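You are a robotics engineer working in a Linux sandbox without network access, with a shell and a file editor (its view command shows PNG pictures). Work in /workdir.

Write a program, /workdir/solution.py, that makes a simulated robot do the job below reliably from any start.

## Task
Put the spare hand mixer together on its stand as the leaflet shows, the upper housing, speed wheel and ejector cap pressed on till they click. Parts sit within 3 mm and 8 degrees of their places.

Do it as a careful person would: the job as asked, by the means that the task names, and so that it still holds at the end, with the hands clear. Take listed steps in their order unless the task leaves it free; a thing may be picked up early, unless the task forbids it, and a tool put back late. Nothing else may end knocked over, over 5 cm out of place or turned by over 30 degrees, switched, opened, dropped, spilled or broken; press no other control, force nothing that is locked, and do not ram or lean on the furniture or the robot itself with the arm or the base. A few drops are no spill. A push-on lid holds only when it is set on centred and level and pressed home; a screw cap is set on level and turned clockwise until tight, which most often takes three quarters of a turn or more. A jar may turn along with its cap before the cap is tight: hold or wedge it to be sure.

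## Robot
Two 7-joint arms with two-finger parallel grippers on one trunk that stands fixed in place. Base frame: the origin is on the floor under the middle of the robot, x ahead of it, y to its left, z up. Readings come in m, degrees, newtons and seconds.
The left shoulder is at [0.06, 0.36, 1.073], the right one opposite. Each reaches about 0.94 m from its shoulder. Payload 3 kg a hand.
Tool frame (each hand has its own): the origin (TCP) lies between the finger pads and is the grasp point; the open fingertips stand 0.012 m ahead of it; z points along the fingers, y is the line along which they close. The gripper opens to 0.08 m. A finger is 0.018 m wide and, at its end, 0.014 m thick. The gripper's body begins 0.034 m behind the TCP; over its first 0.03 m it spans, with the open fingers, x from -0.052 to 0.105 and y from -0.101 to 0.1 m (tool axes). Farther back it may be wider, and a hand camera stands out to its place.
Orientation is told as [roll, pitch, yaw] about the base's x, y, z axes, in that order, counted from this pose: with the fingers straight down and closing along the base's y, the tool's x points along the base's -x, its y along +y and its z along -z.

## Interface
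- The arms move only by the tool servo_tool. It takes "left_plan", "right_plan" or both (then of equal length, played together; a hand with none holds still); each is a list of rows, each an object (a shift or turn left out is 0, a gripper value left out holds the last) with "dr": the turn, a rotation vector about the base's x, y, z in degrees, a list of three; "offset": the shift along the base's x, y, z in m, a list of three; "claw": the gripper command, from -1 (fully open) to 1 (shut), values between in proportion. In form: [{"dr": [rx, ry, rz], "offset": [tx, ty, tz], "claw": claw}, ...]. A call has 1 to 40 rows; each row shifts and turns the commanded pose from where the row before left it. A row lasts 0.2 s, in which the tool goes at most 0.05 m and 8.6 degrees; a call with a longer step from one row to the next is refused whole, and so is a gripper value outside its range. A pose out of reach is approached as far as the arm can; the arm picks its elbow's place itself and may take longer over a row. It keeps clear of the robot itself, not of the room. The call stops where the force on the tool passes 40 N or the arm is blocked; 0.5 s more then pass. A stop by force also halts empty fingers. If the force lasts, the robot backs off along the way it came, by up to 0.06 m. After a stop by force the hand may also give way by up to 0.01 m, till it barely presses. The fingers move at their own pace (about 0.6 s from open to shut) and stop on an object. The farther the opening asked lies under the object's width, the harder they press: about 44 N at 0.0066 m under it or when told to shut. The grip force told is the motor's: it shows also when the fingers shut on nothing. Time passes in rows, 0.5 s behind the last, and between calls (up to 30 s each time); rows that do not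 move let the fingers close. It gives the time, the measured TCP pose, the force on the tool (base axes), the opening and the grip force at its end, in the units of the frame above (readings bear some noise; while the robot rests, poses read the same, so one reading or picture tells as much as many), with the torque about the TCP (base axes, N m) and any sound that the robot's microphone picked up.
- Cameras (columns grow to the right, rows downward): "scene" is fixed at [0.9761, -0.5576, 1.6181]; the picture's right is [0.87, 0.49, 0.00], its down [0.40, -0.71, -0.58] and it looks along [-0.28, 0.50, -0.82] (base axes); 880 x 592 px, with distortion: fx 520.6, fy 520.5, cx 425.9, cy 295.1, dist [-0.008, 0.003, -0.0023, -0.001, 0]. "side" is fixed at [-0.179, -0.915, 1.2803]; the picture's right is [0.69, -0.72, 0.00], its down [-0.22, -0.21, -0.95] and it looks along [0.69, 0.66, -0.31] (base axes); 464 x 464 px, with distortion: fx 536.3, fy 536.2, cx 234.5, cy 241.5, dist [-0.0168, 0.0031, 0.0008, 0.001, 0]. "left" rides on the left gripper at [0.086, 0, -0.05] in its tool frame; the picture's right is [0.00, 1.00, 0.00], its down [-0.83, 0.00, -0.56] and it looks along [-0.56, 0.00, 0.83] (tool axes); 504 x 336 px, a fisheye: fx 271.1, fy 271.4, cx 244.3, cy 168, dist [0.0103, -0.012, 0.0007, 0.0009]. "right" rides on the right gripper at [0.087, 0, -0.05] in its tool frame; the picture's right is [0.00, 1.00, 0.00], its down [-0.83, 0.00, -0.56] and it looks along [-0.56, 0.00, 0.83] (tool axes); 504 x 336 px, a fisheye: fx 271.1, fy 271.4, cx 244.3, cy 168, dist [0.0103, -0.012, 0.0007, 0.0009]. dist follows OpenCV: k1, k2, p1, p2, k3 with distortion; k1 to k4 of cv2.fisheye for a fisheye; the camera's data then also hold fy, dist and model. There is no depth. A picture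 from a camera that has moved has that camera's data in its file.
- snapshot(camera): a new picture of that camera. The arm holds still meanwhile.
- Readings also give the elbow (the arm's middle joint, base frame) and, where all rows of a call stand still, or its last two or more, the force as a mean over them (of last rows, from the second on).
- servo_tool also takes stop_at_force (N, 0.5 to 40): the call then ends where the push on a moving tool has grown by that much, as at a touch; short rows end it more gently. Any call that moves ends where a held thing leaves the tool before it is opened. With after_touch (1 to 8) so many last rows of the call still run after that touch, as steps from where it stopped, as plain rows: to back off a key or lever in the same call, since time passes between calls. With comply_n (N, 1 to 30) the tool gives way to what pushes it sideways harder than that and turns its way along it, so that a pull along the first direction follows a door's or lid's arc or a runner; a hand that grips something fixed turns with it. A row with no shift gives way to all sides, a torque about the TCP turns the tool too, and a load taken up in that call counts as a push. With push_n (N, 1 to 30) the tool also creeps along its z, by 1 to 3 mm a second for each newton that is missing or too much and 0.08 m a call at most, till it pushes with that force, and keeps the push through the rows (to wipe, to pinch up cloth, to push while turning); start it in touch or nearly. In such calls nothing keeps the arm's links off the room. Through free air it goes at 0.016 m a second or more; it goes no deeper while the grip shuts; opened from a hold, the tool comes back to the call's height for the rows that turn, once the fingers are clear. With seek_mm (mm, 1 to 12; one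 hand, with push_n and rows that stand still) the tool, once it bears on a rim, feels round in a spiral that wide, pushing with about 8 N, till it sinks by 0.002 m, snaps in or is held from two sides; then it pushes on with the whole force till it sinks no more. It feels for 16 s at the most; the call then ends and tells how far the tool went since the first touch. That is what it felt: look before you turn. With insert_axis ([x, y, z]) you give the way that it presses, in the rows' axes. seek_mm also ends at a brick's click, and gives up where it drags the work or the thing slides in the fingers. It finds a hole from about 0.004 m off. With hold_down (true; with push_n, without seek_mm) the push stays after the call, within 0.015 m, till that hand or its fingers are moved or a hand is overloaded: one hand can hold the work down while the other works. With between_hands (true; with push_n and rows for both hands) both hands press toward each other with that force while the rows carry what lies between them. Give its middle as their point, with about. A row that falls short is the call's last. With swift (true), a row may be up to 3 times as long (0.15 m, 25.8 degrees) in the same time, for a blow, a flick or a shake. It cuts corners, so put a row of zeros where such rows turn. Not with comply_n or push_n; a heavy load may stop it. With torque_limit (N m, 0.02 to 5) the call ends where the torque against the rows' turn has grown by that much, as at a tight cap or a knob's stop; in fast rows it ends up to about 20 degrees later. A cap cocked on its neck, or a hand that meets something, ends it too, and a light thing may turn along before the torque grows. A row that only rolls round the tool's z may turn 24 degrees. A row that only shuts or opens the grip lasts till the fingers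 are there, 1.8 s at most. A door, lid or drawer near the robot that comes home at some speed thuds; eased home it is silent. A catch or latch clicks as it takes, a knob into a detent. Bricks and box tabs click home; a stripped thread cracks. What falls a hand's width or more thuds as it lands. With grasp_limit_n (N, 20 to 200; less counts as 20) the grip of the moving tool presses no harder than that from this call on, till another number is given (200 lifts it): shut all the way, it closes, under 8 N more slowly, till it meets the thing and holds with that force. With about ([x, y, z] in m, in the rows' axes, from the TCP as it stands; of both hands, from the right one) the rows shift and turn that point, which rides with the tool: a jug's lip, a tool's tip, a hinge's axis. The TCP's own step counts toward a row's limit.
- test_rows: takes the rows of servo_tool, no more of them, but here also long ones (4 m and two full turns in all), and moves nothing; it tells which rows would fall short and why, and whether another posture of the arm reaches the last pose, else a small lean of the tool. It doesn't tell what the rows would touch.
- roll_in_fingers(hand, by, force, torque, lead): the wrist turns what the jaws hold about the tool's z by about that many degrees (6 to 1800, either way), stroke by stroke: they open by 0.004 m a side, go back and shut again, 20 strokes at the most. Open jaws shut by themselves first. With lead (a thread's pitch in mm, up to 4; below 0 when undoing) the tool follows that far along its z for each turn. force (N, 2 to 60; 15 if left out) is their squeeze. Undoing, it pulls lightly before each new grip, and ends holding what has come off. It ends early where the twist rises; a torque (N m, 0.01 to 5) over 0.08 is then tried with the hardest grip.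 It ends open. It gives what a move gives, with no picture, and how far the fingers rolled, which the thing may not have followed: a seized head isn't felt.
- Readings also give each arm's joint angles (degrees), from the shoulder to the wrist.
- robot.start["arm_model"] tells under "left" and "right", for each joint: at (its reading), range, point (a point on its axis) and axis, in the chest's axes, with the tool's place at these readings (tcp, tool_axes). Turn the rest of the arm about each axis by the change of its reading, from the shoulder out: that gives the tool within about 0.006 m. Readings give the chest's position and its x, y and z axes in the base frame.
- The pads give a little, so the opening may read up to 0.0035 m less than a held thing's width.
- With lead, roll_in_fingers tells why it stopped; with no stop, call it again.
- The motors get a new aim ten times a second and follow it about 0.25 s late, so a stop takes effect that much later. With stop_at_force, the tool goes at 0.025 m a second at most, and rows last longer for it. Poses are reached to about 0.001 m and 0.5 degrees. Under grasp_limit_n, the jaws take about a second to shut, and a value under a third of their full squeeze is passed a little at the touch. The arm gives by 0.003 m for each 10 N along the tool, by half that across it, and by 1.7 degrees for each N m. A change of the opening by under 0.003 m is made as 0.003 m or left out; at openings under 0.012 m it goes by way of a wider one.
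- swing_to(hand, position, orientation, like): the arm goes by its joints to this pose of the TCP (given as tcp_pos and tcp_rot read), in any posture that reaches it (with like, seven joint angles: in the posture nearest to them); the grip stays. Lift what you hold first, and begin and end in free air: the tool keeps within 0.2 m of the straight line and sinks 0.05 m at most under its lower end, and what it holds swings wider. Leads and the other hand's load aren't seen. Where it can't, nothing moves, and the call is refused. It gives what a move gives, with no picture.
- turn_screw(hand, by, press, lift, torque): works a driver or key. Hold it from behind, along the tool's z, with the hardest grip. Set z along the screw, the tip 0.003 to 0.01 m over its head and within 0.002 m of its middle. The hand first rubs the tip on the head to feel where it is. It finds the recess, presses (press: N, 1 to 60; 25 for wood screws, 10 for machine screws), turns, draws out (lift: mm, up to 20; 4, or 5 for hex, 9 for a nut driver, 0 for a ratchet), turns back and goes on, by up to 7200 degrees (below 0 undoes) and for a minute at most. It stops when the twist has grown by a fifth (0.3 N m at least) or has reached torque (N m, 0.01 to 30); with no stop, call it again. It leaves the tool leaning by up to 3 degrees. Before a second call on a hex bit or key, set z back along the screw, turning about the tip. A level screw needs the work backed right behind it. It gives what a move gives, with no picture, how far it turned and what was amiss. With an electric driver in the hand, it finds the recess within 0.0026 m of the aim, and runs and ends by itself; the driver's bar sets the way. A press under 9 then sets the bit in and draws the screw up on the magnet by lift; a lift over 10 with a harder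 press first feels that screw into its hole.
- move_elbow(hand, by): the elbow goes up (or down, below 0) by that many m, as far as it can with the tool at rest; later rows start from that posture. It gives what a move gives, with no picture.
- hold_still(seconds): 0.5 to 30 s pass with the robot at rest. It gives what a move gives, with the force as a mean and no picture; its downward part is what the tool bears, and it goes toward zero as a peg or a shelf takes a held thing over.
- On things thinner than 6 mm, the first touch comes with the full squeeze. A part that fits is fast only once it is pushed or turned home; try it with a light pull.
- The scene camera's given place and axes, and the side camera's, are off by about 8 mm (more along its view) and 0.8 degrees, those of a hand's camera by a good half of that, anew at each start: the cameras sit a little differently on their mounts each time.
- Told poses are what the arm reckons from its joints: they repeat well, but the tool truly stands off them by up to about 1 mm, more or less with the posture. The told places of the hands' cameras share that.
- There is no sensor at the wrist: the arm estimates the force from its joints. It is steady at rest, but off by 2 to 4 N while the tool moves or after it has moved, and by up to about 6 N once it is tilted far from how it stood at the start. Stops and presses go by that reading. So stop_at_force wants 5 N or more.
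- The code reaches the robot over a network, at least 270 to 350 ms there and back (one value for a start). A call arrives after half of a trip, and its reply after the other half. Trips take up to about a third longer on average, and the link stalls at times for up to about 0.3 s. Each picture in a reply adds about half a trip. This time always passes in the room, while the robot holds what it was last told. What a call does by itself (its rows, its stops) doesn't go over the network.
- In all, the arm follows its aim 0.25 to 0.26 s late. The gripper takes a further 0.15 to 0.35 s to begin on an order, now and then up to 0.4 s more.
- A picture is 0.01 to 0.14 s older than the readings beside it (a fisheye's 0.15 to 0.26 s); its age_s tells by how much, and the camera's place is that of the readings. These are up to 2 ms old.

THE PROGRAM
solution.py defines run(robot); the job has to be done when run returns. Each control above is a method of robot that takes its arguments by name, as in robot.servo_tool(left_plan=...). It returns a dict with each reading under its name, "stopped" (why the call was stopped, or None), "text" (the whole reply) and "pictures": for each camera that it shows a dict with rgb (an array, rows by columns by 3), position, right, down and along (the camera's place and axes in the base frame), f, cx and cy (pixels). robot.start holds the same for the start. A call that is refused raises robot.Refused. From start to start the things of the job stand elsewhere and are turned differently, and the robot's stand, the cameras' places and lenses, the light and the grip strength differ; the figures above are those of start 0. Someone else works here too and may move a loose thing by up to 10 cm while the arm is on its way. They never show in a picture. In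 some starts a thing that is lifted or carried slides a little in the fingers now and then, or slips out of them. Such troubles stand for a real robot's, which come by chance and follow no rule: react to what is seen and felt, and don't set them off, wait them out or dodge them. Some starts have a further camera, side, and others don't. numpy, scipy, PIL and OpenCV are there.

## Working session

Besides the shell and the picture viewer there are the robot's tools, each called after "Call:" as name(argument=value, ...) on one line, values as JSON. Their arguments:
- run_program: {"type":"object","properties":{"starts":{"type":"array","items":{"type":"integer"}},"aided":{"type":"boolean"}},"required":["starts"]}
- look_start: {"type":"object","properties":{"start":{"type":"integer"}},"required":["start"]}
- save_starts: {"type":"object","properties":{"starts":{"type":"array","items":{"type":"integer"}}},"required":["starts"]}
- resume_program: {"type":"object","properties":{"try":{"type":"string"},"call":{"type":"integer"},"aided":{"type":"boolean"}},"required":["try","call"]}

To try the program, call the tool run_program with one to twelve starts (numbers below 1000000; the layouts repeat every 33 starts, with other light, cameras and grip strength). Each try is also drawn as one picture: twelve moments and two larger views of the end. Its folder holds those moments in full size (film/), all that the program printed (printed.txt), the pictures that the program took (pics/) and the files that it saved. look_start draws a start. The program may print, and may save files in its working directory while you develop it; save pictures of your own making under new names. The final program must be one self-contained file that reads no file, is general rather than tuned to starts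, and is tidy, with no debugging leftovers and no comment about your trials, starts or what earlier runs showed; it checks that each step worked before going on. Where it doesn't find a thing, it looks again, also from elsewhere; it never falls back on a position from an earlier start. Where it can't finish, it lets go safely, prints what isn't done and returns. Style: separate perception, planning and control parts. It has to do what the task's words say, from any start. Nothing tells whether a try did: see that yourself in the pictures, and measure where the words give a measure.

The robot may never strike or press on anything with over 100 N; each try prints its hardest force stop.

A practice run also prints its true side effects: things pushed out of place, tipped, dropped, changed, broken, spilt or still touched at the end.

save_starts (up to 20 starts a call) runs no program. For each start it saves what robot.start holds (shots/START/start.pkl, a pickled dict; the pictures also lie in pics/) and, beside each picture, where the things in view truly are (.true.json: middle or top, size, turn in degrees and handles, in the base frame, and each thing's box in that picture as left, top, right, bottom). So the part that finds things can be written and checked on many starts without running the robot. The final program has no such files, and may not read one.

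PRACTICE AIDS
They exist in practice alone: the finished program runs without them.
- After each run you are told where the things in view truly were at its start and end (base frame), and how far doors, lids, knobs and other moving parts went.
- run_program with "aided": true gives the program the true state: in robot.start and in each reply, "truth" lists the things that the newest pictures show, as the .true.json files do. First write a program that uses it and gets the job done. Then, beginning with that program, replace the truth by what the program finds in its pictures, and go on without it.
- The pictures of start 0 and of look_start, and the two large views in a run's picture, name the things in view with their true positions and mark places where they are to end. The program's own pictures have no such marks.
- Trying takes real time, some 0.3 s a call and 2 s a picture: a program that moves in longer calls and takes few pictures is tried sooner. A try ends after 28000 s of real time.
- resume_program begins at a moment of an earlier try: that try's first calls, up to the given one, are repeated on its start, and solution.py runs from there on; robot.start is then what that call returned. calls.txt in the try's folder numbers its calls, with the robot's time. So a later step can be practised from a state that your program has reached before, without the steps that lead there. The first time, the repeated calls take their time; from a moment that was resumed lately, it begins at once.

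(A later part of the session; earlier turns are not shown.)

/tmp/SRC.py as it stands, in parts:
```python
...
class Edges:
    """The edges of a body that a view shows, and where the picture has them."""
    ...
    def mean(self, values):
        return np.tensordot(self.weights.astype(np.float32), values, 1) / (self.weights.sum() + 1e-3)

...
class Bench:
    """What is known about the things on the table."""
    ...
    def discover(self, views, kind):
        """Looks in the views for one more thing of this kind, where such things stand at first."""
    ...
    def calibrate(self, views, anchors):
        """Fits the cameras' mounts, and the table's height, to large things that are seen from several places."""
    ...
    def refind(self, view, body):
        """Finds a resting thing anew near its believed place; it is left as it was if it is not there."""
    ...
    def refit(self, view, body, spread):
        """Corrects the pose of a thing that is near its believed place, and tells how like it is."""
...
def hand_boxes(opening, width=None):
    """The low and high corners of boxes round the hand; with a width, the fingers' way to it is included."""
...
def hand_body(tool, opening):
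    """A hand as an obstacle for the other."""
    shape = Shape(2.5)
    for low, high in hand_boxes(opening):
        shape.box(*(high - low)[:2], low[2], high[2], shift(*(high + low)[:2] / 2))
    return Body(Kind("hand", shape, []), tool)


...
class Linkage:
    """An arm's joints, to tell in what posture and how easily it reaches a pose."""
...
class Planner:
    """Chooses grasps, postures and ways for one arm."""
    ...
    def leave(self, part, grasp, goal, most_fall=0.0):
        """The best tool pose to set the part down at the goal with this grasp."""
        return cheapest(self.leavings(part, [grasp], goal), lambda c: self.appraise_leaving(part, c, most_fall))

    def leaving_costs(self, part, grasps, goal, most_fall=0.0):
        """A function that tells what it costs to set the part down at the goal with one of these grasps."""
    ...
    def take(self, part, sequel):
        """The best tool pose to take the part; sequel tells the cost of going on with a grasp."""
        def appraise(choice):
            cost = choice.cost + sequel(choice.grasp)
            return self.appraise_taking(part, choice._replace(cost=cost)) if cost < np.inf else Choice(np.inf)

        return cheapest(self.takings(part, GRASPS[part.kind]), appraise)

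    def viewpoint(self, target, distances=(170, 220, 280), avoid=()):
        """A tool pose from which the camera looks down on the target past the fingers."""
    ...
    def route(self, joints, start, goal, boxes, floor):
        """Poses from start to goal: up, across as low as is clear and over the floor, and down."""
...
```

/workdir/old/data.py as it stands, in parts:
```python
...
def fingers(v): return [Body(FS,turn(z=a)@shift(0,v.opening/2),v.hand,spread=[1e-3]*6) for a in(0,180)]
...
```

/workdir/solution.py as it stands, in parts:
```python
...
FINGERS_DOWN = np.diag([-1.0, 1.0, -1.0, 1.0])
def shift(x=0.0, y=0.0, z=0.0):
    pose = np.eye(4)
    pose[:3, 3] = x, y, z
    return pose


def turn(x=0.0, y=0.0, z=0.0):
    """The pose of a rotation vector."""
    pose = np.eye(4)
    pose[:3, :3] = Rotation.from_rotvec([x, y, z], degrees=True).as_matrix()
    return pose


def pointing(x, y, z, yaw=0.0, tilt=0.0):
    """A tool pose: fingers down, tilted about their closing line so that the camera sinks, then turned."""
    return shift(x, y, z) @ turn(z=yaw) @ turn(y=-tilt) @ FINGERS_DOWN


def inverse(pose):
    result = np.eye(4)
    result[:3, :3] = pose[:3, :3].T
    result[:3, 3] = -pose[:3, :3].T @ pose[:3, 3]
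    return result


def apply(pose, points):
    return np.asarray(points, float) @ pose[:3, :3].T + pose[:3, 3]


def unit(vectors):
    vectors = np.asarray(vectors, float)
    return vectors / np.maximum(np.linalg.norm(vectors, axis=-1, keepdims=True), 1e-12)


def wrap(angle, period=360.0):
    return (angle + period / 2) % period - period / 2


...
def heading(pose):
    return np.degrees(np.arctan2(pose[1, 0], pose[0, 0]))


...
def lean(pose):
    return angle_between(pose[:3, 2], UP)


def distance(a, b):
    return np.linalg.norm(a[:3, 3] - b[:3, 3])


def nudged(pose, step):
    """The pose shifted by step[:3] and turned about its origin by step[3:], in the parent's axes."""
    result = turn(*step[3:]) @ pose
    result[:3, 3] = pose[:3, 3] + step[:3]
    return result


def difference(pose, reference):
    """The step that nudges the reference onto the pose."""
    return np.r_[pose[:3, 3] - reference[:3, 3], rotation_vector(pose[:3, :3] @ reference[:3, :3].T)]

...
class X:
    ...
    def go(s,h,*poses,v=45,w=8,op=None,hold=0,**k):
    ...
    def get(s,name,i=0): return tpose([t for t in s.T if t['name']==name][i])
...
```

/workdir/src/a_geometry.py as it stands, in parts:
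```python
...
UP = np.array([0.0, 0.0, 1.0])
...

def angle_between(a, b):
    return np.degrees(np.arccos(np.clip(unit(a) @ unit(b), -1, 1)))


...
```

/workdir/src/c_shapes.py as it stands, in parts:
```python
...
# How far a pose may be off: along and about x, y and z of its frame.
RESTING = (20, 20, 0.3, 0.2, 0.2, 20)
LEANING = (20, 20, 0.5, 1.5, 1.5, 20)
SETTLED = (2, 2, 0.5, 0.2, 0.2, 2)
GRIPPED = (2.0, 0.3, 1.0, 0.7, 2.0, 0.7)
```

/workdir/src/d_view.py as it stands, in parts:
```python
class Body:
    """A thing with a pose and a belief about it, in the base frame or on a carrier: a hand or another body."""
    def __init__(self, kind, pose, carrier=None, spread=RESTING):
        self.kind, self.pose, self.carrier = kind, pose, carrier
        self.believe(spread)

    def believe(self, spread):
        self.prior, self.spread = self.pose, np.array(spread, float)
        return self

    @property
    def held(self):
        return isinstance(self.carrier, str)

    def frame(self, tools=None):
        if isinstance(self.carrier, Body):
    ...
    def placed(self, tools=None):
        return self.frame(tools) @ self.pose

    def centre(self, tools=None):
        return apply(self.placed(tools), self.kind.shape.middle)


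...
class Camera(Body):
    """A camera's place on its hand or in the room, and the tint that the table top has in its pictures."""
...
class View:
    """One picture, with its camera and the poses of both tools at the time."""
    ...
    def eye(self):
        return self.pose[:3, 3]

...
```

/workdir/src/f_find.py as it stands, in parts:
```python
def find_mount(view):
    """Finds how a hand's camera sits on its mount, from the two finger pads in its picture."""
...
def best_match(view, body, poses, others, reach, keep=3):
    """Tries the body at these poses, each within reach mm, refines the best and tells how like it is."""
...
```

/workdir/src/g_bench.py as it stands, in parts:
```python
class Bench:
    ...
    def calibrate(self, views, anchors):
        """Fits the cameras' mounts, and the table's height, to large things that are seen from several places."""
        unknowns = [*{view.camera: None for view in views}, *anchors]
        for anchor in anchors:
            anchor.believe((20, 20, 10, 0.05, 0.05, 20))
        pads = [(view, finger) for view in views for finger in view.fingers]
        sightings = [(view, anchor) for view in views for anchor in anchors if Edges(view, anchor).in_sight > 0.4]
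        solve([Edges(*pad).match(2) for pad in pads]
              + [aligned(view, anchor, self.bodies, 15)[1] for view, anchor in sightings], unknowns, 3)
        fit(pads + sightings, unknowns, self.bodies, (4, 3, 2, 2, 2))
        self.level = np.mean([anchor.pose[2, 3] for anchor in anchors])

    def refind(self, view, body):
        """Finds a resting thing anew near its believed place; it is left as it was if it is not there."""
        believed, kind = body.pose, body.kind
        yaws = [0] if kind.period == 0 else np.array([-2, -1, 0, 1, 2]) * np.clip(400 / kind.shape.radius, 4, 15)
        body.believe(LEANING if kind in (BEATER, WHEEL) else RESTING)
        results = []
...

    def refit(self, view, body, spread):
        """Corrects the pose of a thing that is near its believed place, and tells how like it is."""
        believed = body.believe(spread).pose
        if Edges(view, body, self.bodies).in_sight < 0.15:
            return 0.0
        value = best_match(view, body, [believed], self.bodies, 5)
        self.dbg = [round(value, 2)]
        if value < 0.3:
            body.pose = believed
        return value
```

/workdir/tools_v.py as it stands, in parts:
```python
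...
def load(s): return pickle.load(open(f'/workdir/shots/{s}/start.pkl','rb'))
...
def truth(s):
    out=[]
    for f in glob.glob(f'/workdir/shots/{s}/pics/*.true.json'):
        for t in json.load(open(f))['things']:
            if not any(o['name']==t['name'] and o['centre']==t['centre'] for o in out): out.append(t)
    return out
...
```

```bash
cd /workdir; cat > src/i_control.py <<'E'


# ======================================================================================
# Control
# ======================================================================================


class Setback(Exception):
    """Something did not go as planned; the step is taken up again from what is seen."""


class Failure(Exception):
    """The job cannot go on."""


class Link:
    """The robot's latest readings, and the calls that renew them."""

    def __init__(self, robot):
        self.robot, self.reading, self.clicks = robot, robot.start, 0

    def call(self, control, **arguments):
        self.reading = getattr(self.robot, control)(**arguments)
        heard = self.reading["text"].partition("heard:")[2].partition("\n")[0]
        self.clicks += "snap" in heard or "click" in heard
        return self.reading["stopped"]

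    def tool(self, hand):
        pose = shift(*1000 * np.array(self.reading[hand + "_tcp_pos"]))
        pose[:3, :3] = Rotation.from_euler("xyz", self.reading[hand + "_tcp_rot"], degrees=True).as_matrix()
        return pose @ FINGERS_DOWN

    @property
    def tools(self):
        return {hand: self.tool(hand) for hand in ("left", "right")}


class Arm:
    """Moves one hand, and takes pictures with its camera."""

    TOUCH = 7.0     # N

    def __init__(self, link, hand, bench):
        self.link, self.hand, self.bench = link, hand, bench
        start = link.robot.start
        chest = shift(*1000 * np.array(start["chest position"]))
        chest[:3, :3] = np.transpose(start["chest axes"])
        self.planner = Planner(bench, Linkage(start["arm_model"][hand], chest))
        self.camera = Camera(start["pictures"][hand], hand, self.pose)
        self.rest = pointing(430, 430 if hand == "left" else -430, bench.level + 280)
        self.load = self.grasp = None

    @property
    def pose(self):
        return self.link.tool(self.hand)

    @property
    def opening(self):
        return 1000 * self.link.reading[self.hand + "_gripper_width"]

    @property
    def joints(self):
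        return np.array(self.link.reading[self.hand + "_joint angles"])

    def look(self):
        picture = self.link.robot.snapshot(camera=self.hand)["pictures"][self.hand]
        return View(picture, self.camera, self.link.tools, self.opening)

    def servo(self, rows, **options):
        stopped = self.link.call("servo_tool", **{self.hand + "_plan": rows}, **options)
        self.check_load()
        return stopped

    def check_load(self):
        if self.load and self.opening < self.grasp.width - max(3.5, 0.3 * self.grasp.width):
            name = self.load.kind.name
            self.unload()
            raise Setback(f"the {name} has slipped out of the fingers")

    def unload(self):
        self.load.pose, self.load.carrier = self.load.placed(self.link.tools), None
        self.load = None

    def follow(self, poses, pace=40.0, opening=None, rest=0, **options):
        """Moves through the poses by at most pace mm a row, from where the tool is; tells why it stopped."""
        rows = []
        for start, end in zip([self.pose, *poses], poses):
            step = difference(end, start)
            count = int(max(np.linalg.norm(step[:3]) / pace, np.linalg.norm(step[3:]) / 7.5)) + 1
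            rows += [{"offset": list(step[:3] / count / 1000), "dr": list(step[3:] / count)} for _ in range(count)]
        rows += [{"offset": [0.0, 0.0, 0.0]} for _ in range(rest)]
        if opening is not None:
            rows[0]["claw"] = 1 - opening / 40
        for first in range(0, len(rows), 40):
            stopped = self.servo(rows[first:first + 40], **options)
            if stopped:
                return stopped
        return None

    def set_opening(self, opening):
        self.servo([{"claw": 1 - opening / 40}])

    def travel(self, goal, opening=None):
        """Goes to a pose in free air, over whatever stands in between, and comes to rest."""
        boxes = hand_boxes(max(self.opening, opening or 0))
        if self.load:
            points = apply(self.load.pose, self.load.kind.shape.cloud)
            boxes = np.concatenate([boxes, [[points.min(axis=0), points.max(axis=0)]]])
        for _ in range(2):
            if np.linalg.norm(difference(goal, self.pose)[[0, 1, 3, 4, 5]]) < 15:
                poses = [goal]
            else:
                far = np.linalg.norm((goal - self.pose)[:2, 3]) > 80 and not self.load
                poses = self.planner.route(self.joints, self.pose, goal, boxes, self.bench.level + (115 if far else 20))
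            stopped = self.follow(poses, 35, opening, rest=3)
            if stopped:
                raise Setback(f"the {self.hand} arm was stopped on its way: {stopped}")
            if np.linalg.norm(difference(goal, self.pose)) < 4:
                return
        raise Setback(f"the {self.hand} hand did not get to where it was sent")

    def settle(self, goal, pace=10.0):
        """Goes straight to a pose close by, to within the arm's fineness."""
        for _ in range(3):
            if self.follow([goal], pace, rest=2):
                raise Setback(f"the {self.hand} hand met something")
            if np.linalg.norm(difference(goal, self.pose)) < 0.8:
                break

    def feel(self, goal, pace=2.0):
        """Goes slowly toward a pose, until it touches; tells how far it has left to go."""
        way = unit(goal[:3, 3] - self.pose[:3, 3])
        self.follow([nudged(self.pose, np.r_[way * (way @ (goal - self.pose)[:3, 3]), 0, 0, 0])], pace, rest=1,
                    stop_at_force=self.TOUCH)
        return way @ (goal - self.pose)[:3, 3]

    def lift(self, height, pace=12.0):
        if self.follow([shift(z=height) @ self.pose], pace, rest=3):
            raise Setback(f"the {self.hand} hand was held back")

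    def press(self, force):
        """Pushes straight down with this force for a moment, and tells whether that made a click."""
        clicks = self.link.clicks
        self.servo([{"offset": [0.0, 0.0, 0.0]}] * 12, push_n=force, insert_axis=[0, 0, -1])
        self.servo([{"offset": [0.0, 0.0, 0.0]}] * 2)
        return self.link.clicks > clicks

    def grip(self, part, grasp):
        """Shuts the fingers on the part, which they centre and square."""
        self.set_opening(0)
        if abs(self.opening + 0.8 - grasp.width) > 2.5:
            found = self.opening
            self.set_opening(grasp.approach_opening)
            raise Setback(f"the fingers shut to {found:.1f} mm on the {part.kind.name}, not {grasp.width:.1f} mm")
        actual = inverse(self.pose) @ part.placed(self.link.tools)
        ideal = min((inverse(spin @ grasp.pose) for spin in part.kind.spins),
                    key=lambda pose: np.linalg.norm(difference(pose, actual)))
        offset = difference(actual @ inverse(ideal), np.eye(4)) * [1, 0, 1, 0, 1, 0]
        part.pose, part.carrier = nudged(np.eye(4), offset) @ inverse(grasp.pose), self.hand
        self.load, self.grasp = part, grasp

    def release(self):
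        """Lets go, and backs away along the fingers."""
        self.unload()
        self.set_opening(self.grasp.release_opening)
        self.follow([self.pose @ shift(z=-45)], 12, rest=3)

    def park(self):
        if distance(self.pose, self.rest) > 20:
            self.travel(self.rest)
E
cat > src/j_job.py <<'E'


class Job:
    """Takes the steps of the leaflet in turn, and checks each."""

    ATTEMPTS = 6
    HOVER = 45.0

    def __init__(self, robot):
        self.link, self.bench = Link(robot), Bench()
        self.left, self.right = self.arms = [Arm(self.link, hand, self.bench) for hand in ("left", "right")]
        self.done = []

    def other(self, arm):
        return self.right if arm is self.left else self.left

    def survey(self):
        """Finds everything on the table, and the cameras' true places on the hands."""
        bench, start = self.bench, self.link.robot.start
        first = [View(start["pictures"][arm.hand], arm.camera, self.link.tools, arm.opening) for arm in self.arms]
        for view in first:
            view.tints
            trace("mount", find_mount(view))
        views = {}
        for arm, places in ((self.left, [(600, 180, 220, 0, 0), (700, 220, 210, 0, 12)]),
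                            (self.right, [(600, -380, 200, 0, 5), (560, -120, 220, 0, 12), (600, -230, 220, 0, 0)])):
            views[arm] = []
            for x, y, height, yaw, tilt in places:
                arm.travel(pointing(x, y, bench.level + height, yaw, tilt), opening=10)
                views[arm].append(arm.look())
            if arm is self.left:
                arm.park()
        anchors = [bench.discover(views[self.right][1:], STAND), bench.discover(views[self.left], BOARD)]
        if None in anchors:
            raise Failure("the stand or the drying board is not to be seen")
        bench.calibrate(first + views[self.left] + views[self.right], anchors)
        trace("level", bench.level, [arm.camera.pose[:3, 3] for arm in self.arms])
        for kind in (LOWER, LEAFLET, UPPER, MOTOR, YOKE, BRUSH, BRUSH, SWITCH, CAP, DIAL, BEATER, BEATER, WHEEL, WHEEL, SPRING):
            body = bench.discover(views[self.left if kind in (LOWER, *BOARD_WARE) else self.right], kind)
            trace("found", kind.name, bench.dbg[:2], body)

    def loose(self, kind):
        return [body for body in self.bench.all(kind) if body not in self.done]

    def goal(self, step):
        return self.bench.all(step.parent)[0].placed() @ step.seat

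    def choose(self, step, parts, arms):
        """The arm, the part and the way to take it that suit the step best."""
        options = []
        for arm in arms:
            for part in parts:
                if step.kind is BEATER:
                    sequel = lambda grasp: 0 if grasp.width > 20 else np.inf
                else:
                    sequel = arm.planner.leaving_costs(part, GRASPS[part.kind], self.goal(step), step.fall)
                options.append((arm, part, arm.planner.take(part, sequel)))
        arm, part, choice = min(options, key=lambda option: option[2].cost)
        if choice.cost == np.inf:
            raise Setback(f"no hand can take the {step.kind.name} where it is")
        return arm, part, choice

    def fetch(self, step):
        """Goes to a loose part, looks at it closely, and takes it."""
        arm, part, choice = self.choose(step, self.loose(step.kind), self.arms)
        self.other(arm).park()
        if step.kind is UPPER:
            parent = self.bench.all(step.parent)[0]
            arm.travel(arm.planner.viewpoint(parent.centre()))
            self.bench.refit(arm.look(), parent, SETTLED)
            trace("parent", self.bench.dbg, parent)
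        for _ in range(3):
            arm.travel(choice.tool @ shift(z=-self.HOVER), choice.grasp.approach_opening)
            believed = part.pose
            if not self.bench.refind(arm.look(), part):
                trace("not there", self.bench.dbg, part)
                raise Setback(f"the {part.kind.name} is not where it was")
            trace("pre", self.bench.dbg, part, difference(part.pose, believed))
            if np.linalg.norm(difference(part.pose, believed) * [1, 1, 1, 1, 1, 0.5 * bool(part.kind.period)]) < 8:
                break
            arm, part, choice = self.choose(step, [part], [arm])
        if part.kind.period == 0:
            part.pose = part.pose @ turn(z=heading(believed) - heading(part.pose))
        target = part.pose @ inverse(believed) @ choice.tool
        arm.settle(target @ shift(z=-22))
        left = arm.feel(target, 4)
        trace("at part", left, difference(arm.pose, target))
        if left > 2.5:
            raise Setback(f"the fingers met something over the {part.kind.name}")
        arm.grip(part, choice.grasp)
        trace("gripped", arm.opening, difference(part.pose @ choice.grasp.pose, np.eye(4)))
        believed = part.pose
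        self.bench.refit(arm.look(), part, GRIPPED)
        trace("  in hand", self.bench.dbg, difference(part.pose @ choice.grasp.pose, np.eye(4)), part)
        part.pose = believed
        arm.lift(45 if part.kind is BEATER else 25)
        return arm

    def hand_over(self, giver, step):
        taker, part = self.other(giver), giver.load
        giver.travel(shift(680, 30, self.bench.level + 130) @ turn(z=-105) @ inverse(part.pose))
        self.bench.refit(giver.look(), part, (1, 0.5, 1, 2, 2, 2))
        trace("  in hand", self.bench.dbg, difference(part.pose @ giver.grasp.pose, np.eye(4)), part)
        seen = Body(part.kind, part.placed(self.link.tools))
        hand = hand_body(giver.pose, giver.grasp.release_opening)
        self.bench.bodies.append(hand)
        choice = taker.planner.take(seen, taker.planner.leaving_costs(part, GRASPS[part.kind], self.goal(step)))
        trace("handover", choice.cost, choice.tool[:3, 2], choice.grasp.pose[:3, 2])
        taker.travel(choice.tool @ shift(z=-110), 30)
        self.bench.bodies.remove(hand)
        taker.settle(choice.tool @ shift(z=-45), 15)
        believed = seen.pose
        self.bench.refit(taker.look(), seen, (2, 2, 2, 1, 1, 2))
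        trace("  taker sees", self.bench.dbg, difference(seen.pose, believed), seen)
        target = seen.pose @ inverse(believed) @ choice.tool
        taker.settle(target @ shift(z=-20))
        taker.feel(target, 4)
        giver.unload()
        part.pose = seen.pose
        taker.grip(part, choice.grasp)
        giver.set_opening(giver.grasp.approach_opening)
        giver.follow([giver.pose @ shift(z=-70)], 15)
        giver.park()
        return taker

    def seat(self, arm, step):
        """Brings the held part over its place, looks, and sets it in."""
        part, parent = arm.load, self.bench.all(step.parent)[0]
        choice = arm.planner.leave(part, arm.grasp, self.goal(step), step.fall)
        if choice.cost == np.inf:
            raise Setback(f"the {part.kind.name} cannot be set in as it is held")
        spin = inverse(self.goal(step)) @ choice.tool @ inverse(arm.grasp.pose)
        if step.kind is BEATER:
            arm.travel(shift(z=step.entry + 30) @ choice.tool @ shift(z=-70))
            self.bench.refit(arm.look(), parent, (2, 2, 0.5, 0.1, 0.1, 0.5))
            trace("parent", self.bench.dbg, parent)
            arm.follow([shift(z=step.entry + 15) @ choice.tool], 20, rest=3)
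        else:
            arm.travel(shift(z=step.entry + 15) @ choice.tool)
        view = arm.look()
        self.bench.refit(view, part, GRIPPED)
        trace("  in hand", self.bench.dbg, difference(part.pose @ arm.grasp.pose, np.eye(4)), part)
        if step.kind not in (UPPER, BEATER):
            self.bench.refit(view, parent, SETTLED)
            trace("parent", self.bench.dbg, parent)
        target = self.goal(step) @ spin @ inverse(part.pose)
        arm.settle(shift(z=step.entry + 4) @ target)
        height = arm.feel(shift(z=-2.5) @ target) - 2.5
        trace("down", height, "planned", choice.fall, difference(arm.pose, target), arm.link.reading[arm.hand + "_contact_force"])
        if height > (min(step.fall + 2, step.entry - 1.5) if step.fall else 3.5):
            arm.lift(step.entry)
            raise Setback(f"the {part.kind.name} stays {height:.1f} mm over its place")
        if step.clicks:
            clicked = arm.press(28)
            trace("pressed", clicked, difference(arm.pose, target), arm.link.reading[arm.hand + "_contact_force"])
        else:
            arm.follow([shift(z=0.7) @ arm.pose])
        arm.release()
        part.pose, part.carrier = step.seat @ spin, parent
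        view = arm.look()
        if step.kind not in (UPPER, BEATER):
            self.bench.refit(view, parent, SETTLED)
        value = self.bench.refit(view, part, (2, 2, 1, 2, 2, 3))
        trace("seated", value, difference(part.pose, step.seat @ spin), part)
        self.done.append(part)

    def install(self, step):
        for _ in range(self.ATTEMPTS):
            try:
                arm = next((arm for arm in self.arms if arm.load), None) or self.fetch(step)
                if step.kind is BEATER and arm.grasp.width > 20:
                    arm = self.hand_over(arm, step)
                return self.seat(arm, step)
            except Setback as setback:
                print(f"{step.kind.name}: {setback}")
                rescue(self, step)
        raise Failure(f"the {step.kind.name} could not be put in place")

    def run(self):
        self.survey()
        for step in STEPS:
            trace("==", step.kind.name, self.link.reading["clock"])
            self.install(step)
        for arm in self.arms:
            arm.park()


def run(robot):
    try:
        Job(robot).run()
    except Failure as failure:
        print(f"Not finished: {failure}.")
E
cat > exp/tail.py <<'E'


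# ---- development only ----
import pickle
np.set_printoptions(suppress=True,precision=1,linewidth=220)
KIND={'mixer stand':STAND,'drying board':BOARD,'lower mixer housing':LOWER,'upper mixer housing':UPPER,'mixer motor':MOTOR,'worm wheel':WHEEL,'brush holder':BRUSH,'speed switch':SWITCH,'ejector yoke':YOKE,'ejector spring':SPRING,'ejector cap':CAP,'speed wheel':DIAL,'spare beater':BEATER}
class Spy:
    now=None
    def __init__(s,robot):
        s.robot=robot;s.start=robot.start;s.Refused=robot.Refused;s.n=0;s.truth={};s.last=robot.start;s.f=open('log.pkl','wb');s.note('start',{},robot.start);Spy.now=s
    def note(s,name,k,r):
        pickle.dump((name,k,dict(r)),s.f);s.f.flush()
        new={}
        for t in r.get('truth') or []: new.setdefault(t['name'],[]).append(t)
        s.truth.update(new)
        if 'left_tcp_pos' in r: s.last=r
        if name!='start':
            t=r['text']
            if r.get('stopped') and 'as was asked' not in r['stopped']: print(f'    [{s.n}] STOP',r['stopped'][:160])
            for l in t.split('\n'):
                if l.startswith('heard') or 'out of reach' in l or 'short' in l: print(f'    [{s.n}]',l[:160])
    def __getattr__(s,name):
        def call(**k):
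            r=getattr(s.robot,name)(**k);s.n+=1;s.note(name,k,r);return r
        return call
def trace(*a):
    out=[];spy=Spy.now
    for x in a:
        if isinstance(x,Body):
            L=Link.__new__(Link);L.reading=spy.last;T=L.tools;c=x.centre(T);P=x.placed(T)
            ts=[t for n,l in spy.truth.items() if KIND.get(n) is x.kind for t in l]
            if ts:
                t=min(ts,key=lambda t:np.linalg.norm(1000*np.array(t['centre'])-c))
                out.append(f"err{(c-1000*np.array(t['centre']))} yaw{wrap(heading(P)-t['yaw'],x.kind.period) if x.kind.period else 0:.0f} lean{lean(P):.0f}/{t.get('tilt')}")
            else: out.append(f'at{c} yaw{heading(P):.0f} lean{lean(P):.0f}')
        elif isinstance(x,(float,np.floating)): out.append(f'{x:.2f}')
        elif isinstance(x,list) and x and isinstance(x[0],(float,np.floating)): out.append(str([round(float(v),2) for v in x]))
        else: out.append(str(x))
    print(f'[{spy.n}]',*out,flush=True)
def rescue(job,step):
    for arm in job.arms: arm.look() if distance(arm.pose,arm.rest)>30 else 0
    Spy.now.snapshot(camera='scene')
    print('   truth',[(t['centre'],t['yaw'],t['tilt']) for n,l in Spy.now.truth.items() if KIND.get(n) is step.kind for t in l],'tcp',[a.pose[:3,3] for a in job.arms])
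    if not any(a.load for a in job.arms): raise Failure('rescue')
_run=run
def run(robot): _run(Spy(robot))
E
cat > mk <<'E'
#!/bin/bash
cd /workdir; cat src/*.py exp/tail.py > solution.py; python -m py_compile solution.py
E
chmod +x mk; ./mk
```

```text
(no output)
```

Call:
run_program(starts=[0], aided=true)

```text
start 0: the program ran to its end; ended at 243 s after 108 calls; force stops 0; side effects: hm gear0 is still touched; picture: runs/013_start0/film.png
truly, at the start (base frame, m): lower mixer housing middle [0.639, 0.16, 0.757], turned -89.0 degrees; worm wheel middle [0.776, 0.181, 0.77], turned -87.0 degrees; brush holder middle [0.661, -0.184, 0.758], turned -125.0 degrees; spare beater middle [0.851, 0.23, 0.819], turned -87.0 degrees; worm wheel middle [0.779, 0.121, 0.77], turned -87.0 degrees; brush holder middle [0.739, -0.263, 0.758], turned -94.0 degrees; spare beater middle [0.855, 0.15, 0.819], turned -87.0 degrees; mixer motor middle [0.665, -0.028, 0.758], turned -92.0 degrees; speed switch middle [0.629, -0.428, 0.759], turned -73.0 degrees; ejector yoke middle [0.61, -0.127, 0.752], turned -67.0 degrees; ejector spring middle [0.773, 0.236, 0.756], turned -87.0 degrees; upper mixer housing middle [0.816, -0.416, 0.791], turned -78.0 degrees; speed wheel middle [0.657, -0.27, 0.747], turned -65.0 degrees; ejector cap middle [0.676, -0.406, 0.749], turned -120.0 degrees; drying board middle [0.817, 0.158, 0.756], turned -87.0 degrees; mixer stand middle [0.764, -0.106, 0.763], turned -90.0 degrees
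truly, at the end (base frame, m): lower mixer housing middle [0.764, -0.091, 0.777], turned -90.0 degrees; worm wheel middle [0.749, -0.04, 0.809], turned -101.0 degrees; brush holder middle [0.661, -0.184, 0.758], turned -125.0 degrees; spare beater middle [0.851, 0.23, 0.819], turned -87.0 degrees; worm wheel middle [0.782, -0.041, 0.788], turned -101.0 degrees; brush holder middle [0.739, -0.263, 0.758], turned -94.0 degrees; spare beater middle [0.855, 0.15, 0.819], turned -87.0 degrees; mixer motor middle [0.764, -0.087, 0.782], turned -90.0 degrees; speed switch middle [0.629, -0.428, 0.759], turned -73.0 degrees; ejector yoke middle [0.61, -0.127, 0.752], turned -67.0 degrees; ejector spring middle [0.773, 0.236, 0.756], turned -87.0 degrees; upper mixer housing middle [0.816, -0.416, 0.791], turned -78.0 degrees; speed wheel middle [0.657, -0.27, 0.747], turned -65.0 degrees; ejector cap middle [0.676, -0.406, 0.749], turned -120.0 degrees; mixer stand middle [0.764, -0.106, 0.763], turned -90.0 degrees; drying board middle [0.817, 0.158, 0.756], turned -87.0 degrees
 [0.52] err[ 0.7  0.2 -0.1] yaw0 lean1/0
[70] down 9.83 planned 0.00 [-0.1 -0.2  9.8 -0.1 -0.1  0. ] [-0.2, 2.8, 1.4]
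worm wheel: the worm wheel stays 9.8 mm over its place
   truth [([0.748, -0.041, 0.808], -101.0, 0), ([0.782, -0.041, 0.788], -101.0, 0)] tcp [array([748.6, -40.4, 821.7]), array([ 429.9, -429.8, 1019.5])]
[75]   in hand [0.66] [ 0.4 -0.1 -0.2 -0.2  1.3  0.1] err[ 0.4 -0.6 -0.4] yaw0 lean2/0
[75] parent [0.52] err[ 0.9  0.3 -0.5] yaw0 lean1/0
[77] down 9.80 planned 0.00 [-0.2  0.1  9.8 -0.2  0.4 -0. ] [-0.4, 1.8, -1.2]
worm wheel: the worm wheel stays 9.8 mm over its place
   truth [([0.747, -0.04, 0.808], -101.0, 1), ([0.782, -0.041, 0.788], -101.0, 0)] tcp [array([748.3, -40.2, 821.6]), array([ 429.9, -429.8, 1019.5])]
[82]   in hand [0.67] [ 0.4 -0.1 -0.2 -0.2  1.7  0.1] err[0.3 0.3 0.6] yaw0 lean2/1
[82] parent [0.5] err[ 1.2  0.3 -0.2] yaw-1 lean1/0
[84] down 10.88 planned 0.00 [ 0.1 -0.2 10.9  0.2 -0.1 -0.1] [-1.1, 0.3, 0.4]
worm wheel: the worm wheel stays 10.9 mm over its place
   truth [([0.748, -0.04, 0.809], -102.0, 1), ([0.782, -0.041, 0.788], -101.0, 0)] tcp [array([749.1, -40.4, 822. ]), array([ 429.9, -429.8, 1019.5])]
[89]   in hand [0.68] [ 0.3 -0.1 -0.2 -0.3  2.   0.1] err[0.  0.1 0.2] yaw0 lean3/1
[89] parent [0.53] err[ 1.2  0.5 -0.6] yaw-1 lean1/0
[91] down 11.57 planned 0.00 [ 0.7 -0.  11.6 -0.2  0.3  0.4] [-1.9, -0.8, 2.6]
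worm wheel: the worm wheel stays 11.6 mm over its place
   truth [([0.749, -0.04, 0.81], -101.0, 1), ([0.782, -0.041, 0.788], -101.0, 0)] tcp [array([749.7, -40.2, 823.2]), array([ 429.9, -429.8, 1019.5])]
[96]   in hand [0.67] [ 0.3 -0.1 -0.2 -0.2  2.2  0.1] err[ 0.5 -0.1  0.2] yaw0 lean3/1
[96] parent [0.52] err[ 1.2  0.2 -0.5] yaw-1 lean1/0
[98] down 10.89 planned 0.00 [-0.5 -0.3 10.9  0.  -0.1 -0.1] [0.0, 0.6, 0.6]
worm wheel: the worm wheel stays 10.9 mm over its place
   truth [([0.748, -0.041, 0.809], -102.0, 2), ([0.782, -0.041, 0.788], -101.0, 0)] tcp [array([748.8, -40.3, 822.5]), array([ 429.9, -429.8, 1019.5])]
[103]   in hand [0.67] [ 0.3 -0.1 -0.1 -0.2  2.4  0.1] err[-0.1  0.1  0.4] yaw0 lean3/1
[103] parent [0.52] err[ 1.3  0.4 -0.5] yaw-1 lean1/0
[105] down 11.14 planned 0.00 [-0.4 -0.2 11.1  0.1  0.1  0.3] [-1.1, 0.9, 0.6]
worm wheel: the worm wheel stays 11.1 mm over its place
   truth [([0.749, -0.04, 0.809], -101.0, 2), ([0.782, -0.041, 0.788], -101.0, 0)] tcp [array([749.2, -40. , 822.6]), array([ 429.9, -429.8, 1019.5])]
Not finished: the worm wheel could not be put in place.
```

```bash
cd /workdir; head -60 runs/013_start0/printed.txt | cut -c1-170
```

```text
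[0] mount 0.96
[0] mount 0.93
[11] level 739.28 [array([ 89. ,   0. , -52.4]), array([ 79.9,   2.3, -51.8])]
[11] found lower housing [0.57, 0.5] err[ 0.9 -0.2 -0.8] yaw0 lean0/0
[11] found leaflet [0.62, 0.2] at[1044.2 -159.9  867.9] yaw-103 lean0
[11] found upper housing [0.7, 0.54] err[ 1.9 -2.2  0.1] yaw0 lean0/0
[11] found motor [0.64, 0.27] err[ 1.  -0.6 -0.6] yaw-0 lean0/0
[11] found ejector yoke [0.73] err[ 1.3 -0.9 -0.4] yaw0 lean0/0
[11] found brush holder [0.83, 0.79] err[ 1.6 -1.2 -0.7] yaw1 lean0/0
[11] found brush holder [0.79, 0.79] err[ 0.5 -1.3 -0.6] yaw-0 lean0/0
[11] found speed switch [0.69, 0.69] err[ 0.8 -1.8 -0.3] yaw2 lean0/0
[11] found ejector cap [0.9, 0.9] err[ 1.3 -1.9 -0.9] yaw0 lean0/0
[11] found speed wheel [0.84] err[ 0.8 -0.6 -0.8] yaw0 lean0/0
[11] found beater [0.79, 0.63] err[ 1.6 -0.1 -0.8] yaw-1 lean0/2
[11] found beater [0.73, 0.63] err[ 1.1 -0.4 -0.8] yaw0 lean1/2
[11] found worm wheel [0.74] err[ 1.1 -0.9 -0.9] yaw0 lean0/0
[11] found worm wheel [0.71] err[ 0.7 -0.6 -0.9] yaw0 lean0/0
[11] found ejector spring [0.61, 0.45] err[ 0.3 -0.4 -0.8] yaw0 lean0/0
[11] == lower housing 31.10
[13] pre [0.56, 0.47] err[ 0.6 -0.1  0. ] yaw-0 lean0/0 [-0.2  0.1  0.8 -0.1 -0.  -0.3]
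[15] at part -0.49 [-0.3  0.  -0.5  0.   0.1  0. ]
[16] gripped 5.80 [ 0.   0.  -0.3  0.   0.   0. ]
[17]   in hand [0.48] [-1.   0.1 -0.5  0.7 -0.  -0.2] err[0.3 0.  0.6] yaw0 lean0/0
[20]   in hand [0.45] [ 0.2  0.1 -0.1  0.7 -0.2 -0.5] err[ 0.6 -1.  -0.3] yaw-0 lean1/1
[20] parent [0.38] err[ 0.4 -1.2 -0.5] yaw-0 lean0/0
[22] down 0.55 planned 0.00 [ 0.3  0.3  0.5  0.1 -0.  -0. ] [-0.4, -0.1, 0.3]
[26] seated 0.58 [-0.3  0.1  0.7 -0.1  0.1  0. ] err[ 0.4 -0.5  0.1] yaw-0 lean0/0
[26] == motor 94.70
[28] pre [0.62, 0.39] err[ 0.4 -0.6 -0.4] yaw0 lean0/0 [-0.6 -0.   0.1  0.1 -0.1  0.6]
[30] at part 0.62 [ 0.4 -0.   0.6 -0.3 -0.1 -0.4]
[31] gripped 43.80 [ 0.2  0.   0.4  0.  -0.3  0. ]
[32]   in hand [0.58] [-0.7 -0.  -0.   0.1 -0.5 -0.1] err[1.  0.3 0. ] yaw-0 lean0/0
[35]   in hand [0.53] [-0.8  0.   0.2 -0.1 -0.4 -0.2] err[0.3 0.7 0.1] yaw-0 lean1/1
[35] parent [0.59] err[ 0.2 -0.9  0.2] yaw-0 lean0/0
[38] down 4.36 planned 7.00 [ 0.3 -0.3  4.4 -0.   0.1  0.2] [0.4, 1.6, -2.4]
[42] seated 0.53 [-0.2  0.2 -0.5  0.6  0.5  0.3] err[ 0.3 -1.3 -0.2] yaw-1 lean1/0
[42] == worm wheel 125.70
[45] pre [0.67] err[ 1.2  0.9 -0.4] yaw0 lean1/0 [ 0.3  1.9  0.5  0.3 -0.7  1.1]
[47] at part -0.51 [ 0.6 -0.1 -0.3  0.1 -0.   0. ]
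[48] gripped 11.50 [ 0.2  0.  -0.4  0.   0.1  0. ]
[49]   in hand [0.68] [ 0.8 -0.1 -1.3 -0.1  1.4  0.1] err[0.2 0.1 0.2] yaw0 lean1/0
[52]   in hand [0.65] [ 1.  -0.1 -1.4 -0.1  0.7  0.1] err[ 0.1  0.1 -0.1] yaw0 lean0/1
[52] parent [0.43] err[0.7 0.5 0. ] yaw0 lean0/0
[54] down 0.63 planned 3.00 [-0.2  0.1  0.6 -0.3  0.1  0.1] [0.4, 0.2, 2.5]
[58] seated 0.72 [-0.9  0.4  0.1 -0.5  0.2  0.3] err[0.7 0.4 0.3] yaw0 lean1/0
[58] == worm wheel 168.10
[60] pre [0.72] err[ 0.8  0.2 -0.6] yaw0 lean0/0 [ 0.   0.8  0.3 -0.1  0.   2.2]
[63] at part 0.18 [ 0.  -0.5  0.2  0.2  0.2  0.5]
[64] gripped 11.80 [-0.   0.   0.3  0.  -0.2  0. ]
[65]   in hand [0.68] [ 0.1 -0.1  0.1 -0.2  1.4  0.1] err[ 0.4 -0.3 -0.4] yaw0 lean2/1
[68]   in hand [0.67] [ 0.5 -0.1 -0.2 -0.2  0.5  0.1] err[ 0.1 -0.2 -0.1] yaw0 lean1/0
[68] parent [0.52] err[ 0.7  0.2 -0.1] yaw0 lean1/0
[70] down 9.83 planned 0.00 [-0.1 -0.2  9.8 -0.1 -0.1  0. ] [-0.2, 2.8, 1.4]
worm wheel: the worm wheel stays 9.8 mm over its place
   truth [([0.748, -0.041, 0.808], -101.0, 0), ([0.782, -0.041, 0.788], -101.0, 0)] tcp [array([748.6, -40.4, 821.7]), array([ 429.9, -429.8, 1019.5])]
[75]   in hand [0.66] [ 0.4 -0.1 -0.2 -0.2  1.3  0.1] err[ 0.4 -0.6 -0.4] yaw0 lean2/0
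[75] parent [0.52] err[ 0.9  0.3 -0.5] yaw0 lean1/0
[77] down 9.80 planned 0.00 [-0.2  0.1  9.8 -0.2  0.4 -0. ] [-0.4, 1.8, -1.2]
worm wheel: the worm wheel stays 9.8 mm over its place
   truth [([0.747, -0.04, 0.808], -101.0, 1), ([0.782, -0.041, 0.788], -101.0, 0)] tcp [array([748.3, -40.2, 821.6]), array([ 429.9, -429.8, 1019.5])]
```

```bash
cd /workdir; python - <<'E'
p='src/a_geometry.py';s=open(p).read()
s=s.replace('''def angle_between''','''def upright(pose, z):
    """The pose stood straight, at the height z."""
    return shift(*pose[:2, 3], z) @ turn(z=heading(pose))


def angle_between''');open(p,'w').write(s)
p='src/g_bench.py';s=open(p).read()
s=s.replace('''        self.level = np.mean([anchor.pose[2, 3] for anchor in anchors])
''','''        level = np.mean([anchor.pose[2, 3] for anchor in anchors])
        if abs(level - self.level) > 2.5:
            self.level = level
        for anchor in anchors:
            anchor.stand_at(self.level).believe((20, 20, 0.05, 0.02, 0.02, 20))
        fit(pads + sightings, unknowns, self.bodies, (2, 2))
''')
a=s.index('    def refit')
s=s[:a]+'''    def refit(self, view, body, spread, prior=None):
        """Corrects the pose of a thing that is near its believed place, and tells how like it is."""
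        believed = body.pose
        if Edges(view, body, self.bodies).in_sight < 0.15:
            return 0.0
        body.believe(spread)
        value = best_match(view, body, [body.resting_pose() if prior is None else prior], self.bodies, 5)
        self.dbg = [round(value, 2)]
        if value < 0.3:
            body.pose = believed
        return value
'''
open(p,'w').write(s)
p='src/d_view.py';s=open(p).read()
s=s.replace('''        self.kind, self.pose, self.carrier = kind, pose, carrier
        self.believe(spread)
''','''        self.kind, self.pose, self.carrier = kind, pose, carrier
        self.height = None      # of its origin in its frame, if it is known to stand upright there
        self.believe(spread)

    def stand_at(self, height):
        self.height = height
        self.pose = self.resting_pose()
        return self

    def resting_pose(self):
        return self.pose if self.height is None else upright(self.pose, self.height)
''');open(p,'w').write(s)
p='src/i_control.py';s=open(p).read()
s=s.replace('''        self.load, self.grasp = part, grasp
''','''        part.height = None
        self.load, self.grasp, self.as_taken = part, grasp, part.pose
''').replace("self.load = self.grasp = None","self.load = self.grasp = self.as_taken = None")
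open(p,'w').write(s)
p='src/c_shapes.py';s=open(p).read()
s=s.replace("GRIPPED = (2.0, 0.3, 1.0, 0.7, 2.0, 0.7)","GRIPPED = (1.5, 0.3, 0.3, 0.3, 0.5, 0.5)\nSLID = (5, 0.5, 5, 1, 8, 1)").replace("SETTLED = (2, 2, 0.5, 0.2, 0.2, 2)","SETTLED = (2, 2, 0.1, 0.05, 0.05, 2)").replace("RESTING = (20, 20, 0.3, 0.2, 0.2, 20)","RESTING = (20, 20, 0.1, 0.1, 0.1, 20)").replace("LEANING = (20, 20, 0.5, 1.5, 1.5, 20)","LEANING = (20, 20, 0.1, 1, 1, 20)")
open(p,'w').write(s)
p='src/j_job.py';s=open(p).read()
s=s.replace('''        self.bench.refit(view, part, GRIPPED)
        trace("  in hand"''','''        self.bench.refit(view, part, SLID, arm.as_taken)
        trace("  loose", self.bench.dbg, difference(part.pose @ arm.grasp.pose, np.eye(4)), part)
        self.bench.refit(view, part, GRIPPED, arm.as_taken)
        trace("  in hand"''')
s=s.replace('''        self.bench.refit(arm.look(), part, GRIPPED)
        trace("  in hand"''','''        self.bench.refit(arm.look(), part, SLID)
        trace("  loose"''')
a=s.index('        arm.settle(shift(z=step.entry + 4) @ target)');b=s.index('        if step.clicks:')
s=s[:a]+'''        ahead = unit((target[:3, 2] - target[:3, 0]) * [1, 1, 0])
        aside = np.cross(UP, ahead)
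        for forth, side in ((0, 0), (-1.5, 0), (1.5, 0), (0, 1.5), (0, -1.5), (-3, 0), (3, 0)):
            trial = shift(*forth * ahead + side * aside) @ target
            arm.settle(shift(z=step.entry + 3) @ trial)
            height = arm.feel(shift(z=-2.5) @ trial) - 2.5
            trace("down", (forth, side), height, "planned", choice.fall, difference(arm.pose, trial), arm.link.reading[arm.hand + "_contact_force"])
            if height < (min(step.fall + 2, step.entry - 1.5) if step.fall else 3.5):
                break
            arm.follow([shift(z=step.entry + 3 - height) @ arm.pose])
        else:
            arm.lift(10)
            raise Setback(f"the {part.kind.name} stays {height:.1f} mm over its place")
'''+s[b:]
s=s.replace('''        part.pose, part.carrier = step.seat @ spin, parent
''','''        part.pose, part.carrier, part.height = step.seat @ spin, parent, step.seat[2, 3]
''')
s=s.replace('''        trace("seated", value, difference(part.pose, step.seat @ spin), part)
''','''        trace("seated", value, difference(part.pose, step.seat @ spin), part)
        part.pose = part.resting_pose()
''').replace("ATTEMPTS = 6","ATTEMPTS = 2")
open(p,'w').write(s)
E
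./mk
```

```text
(no output)
```

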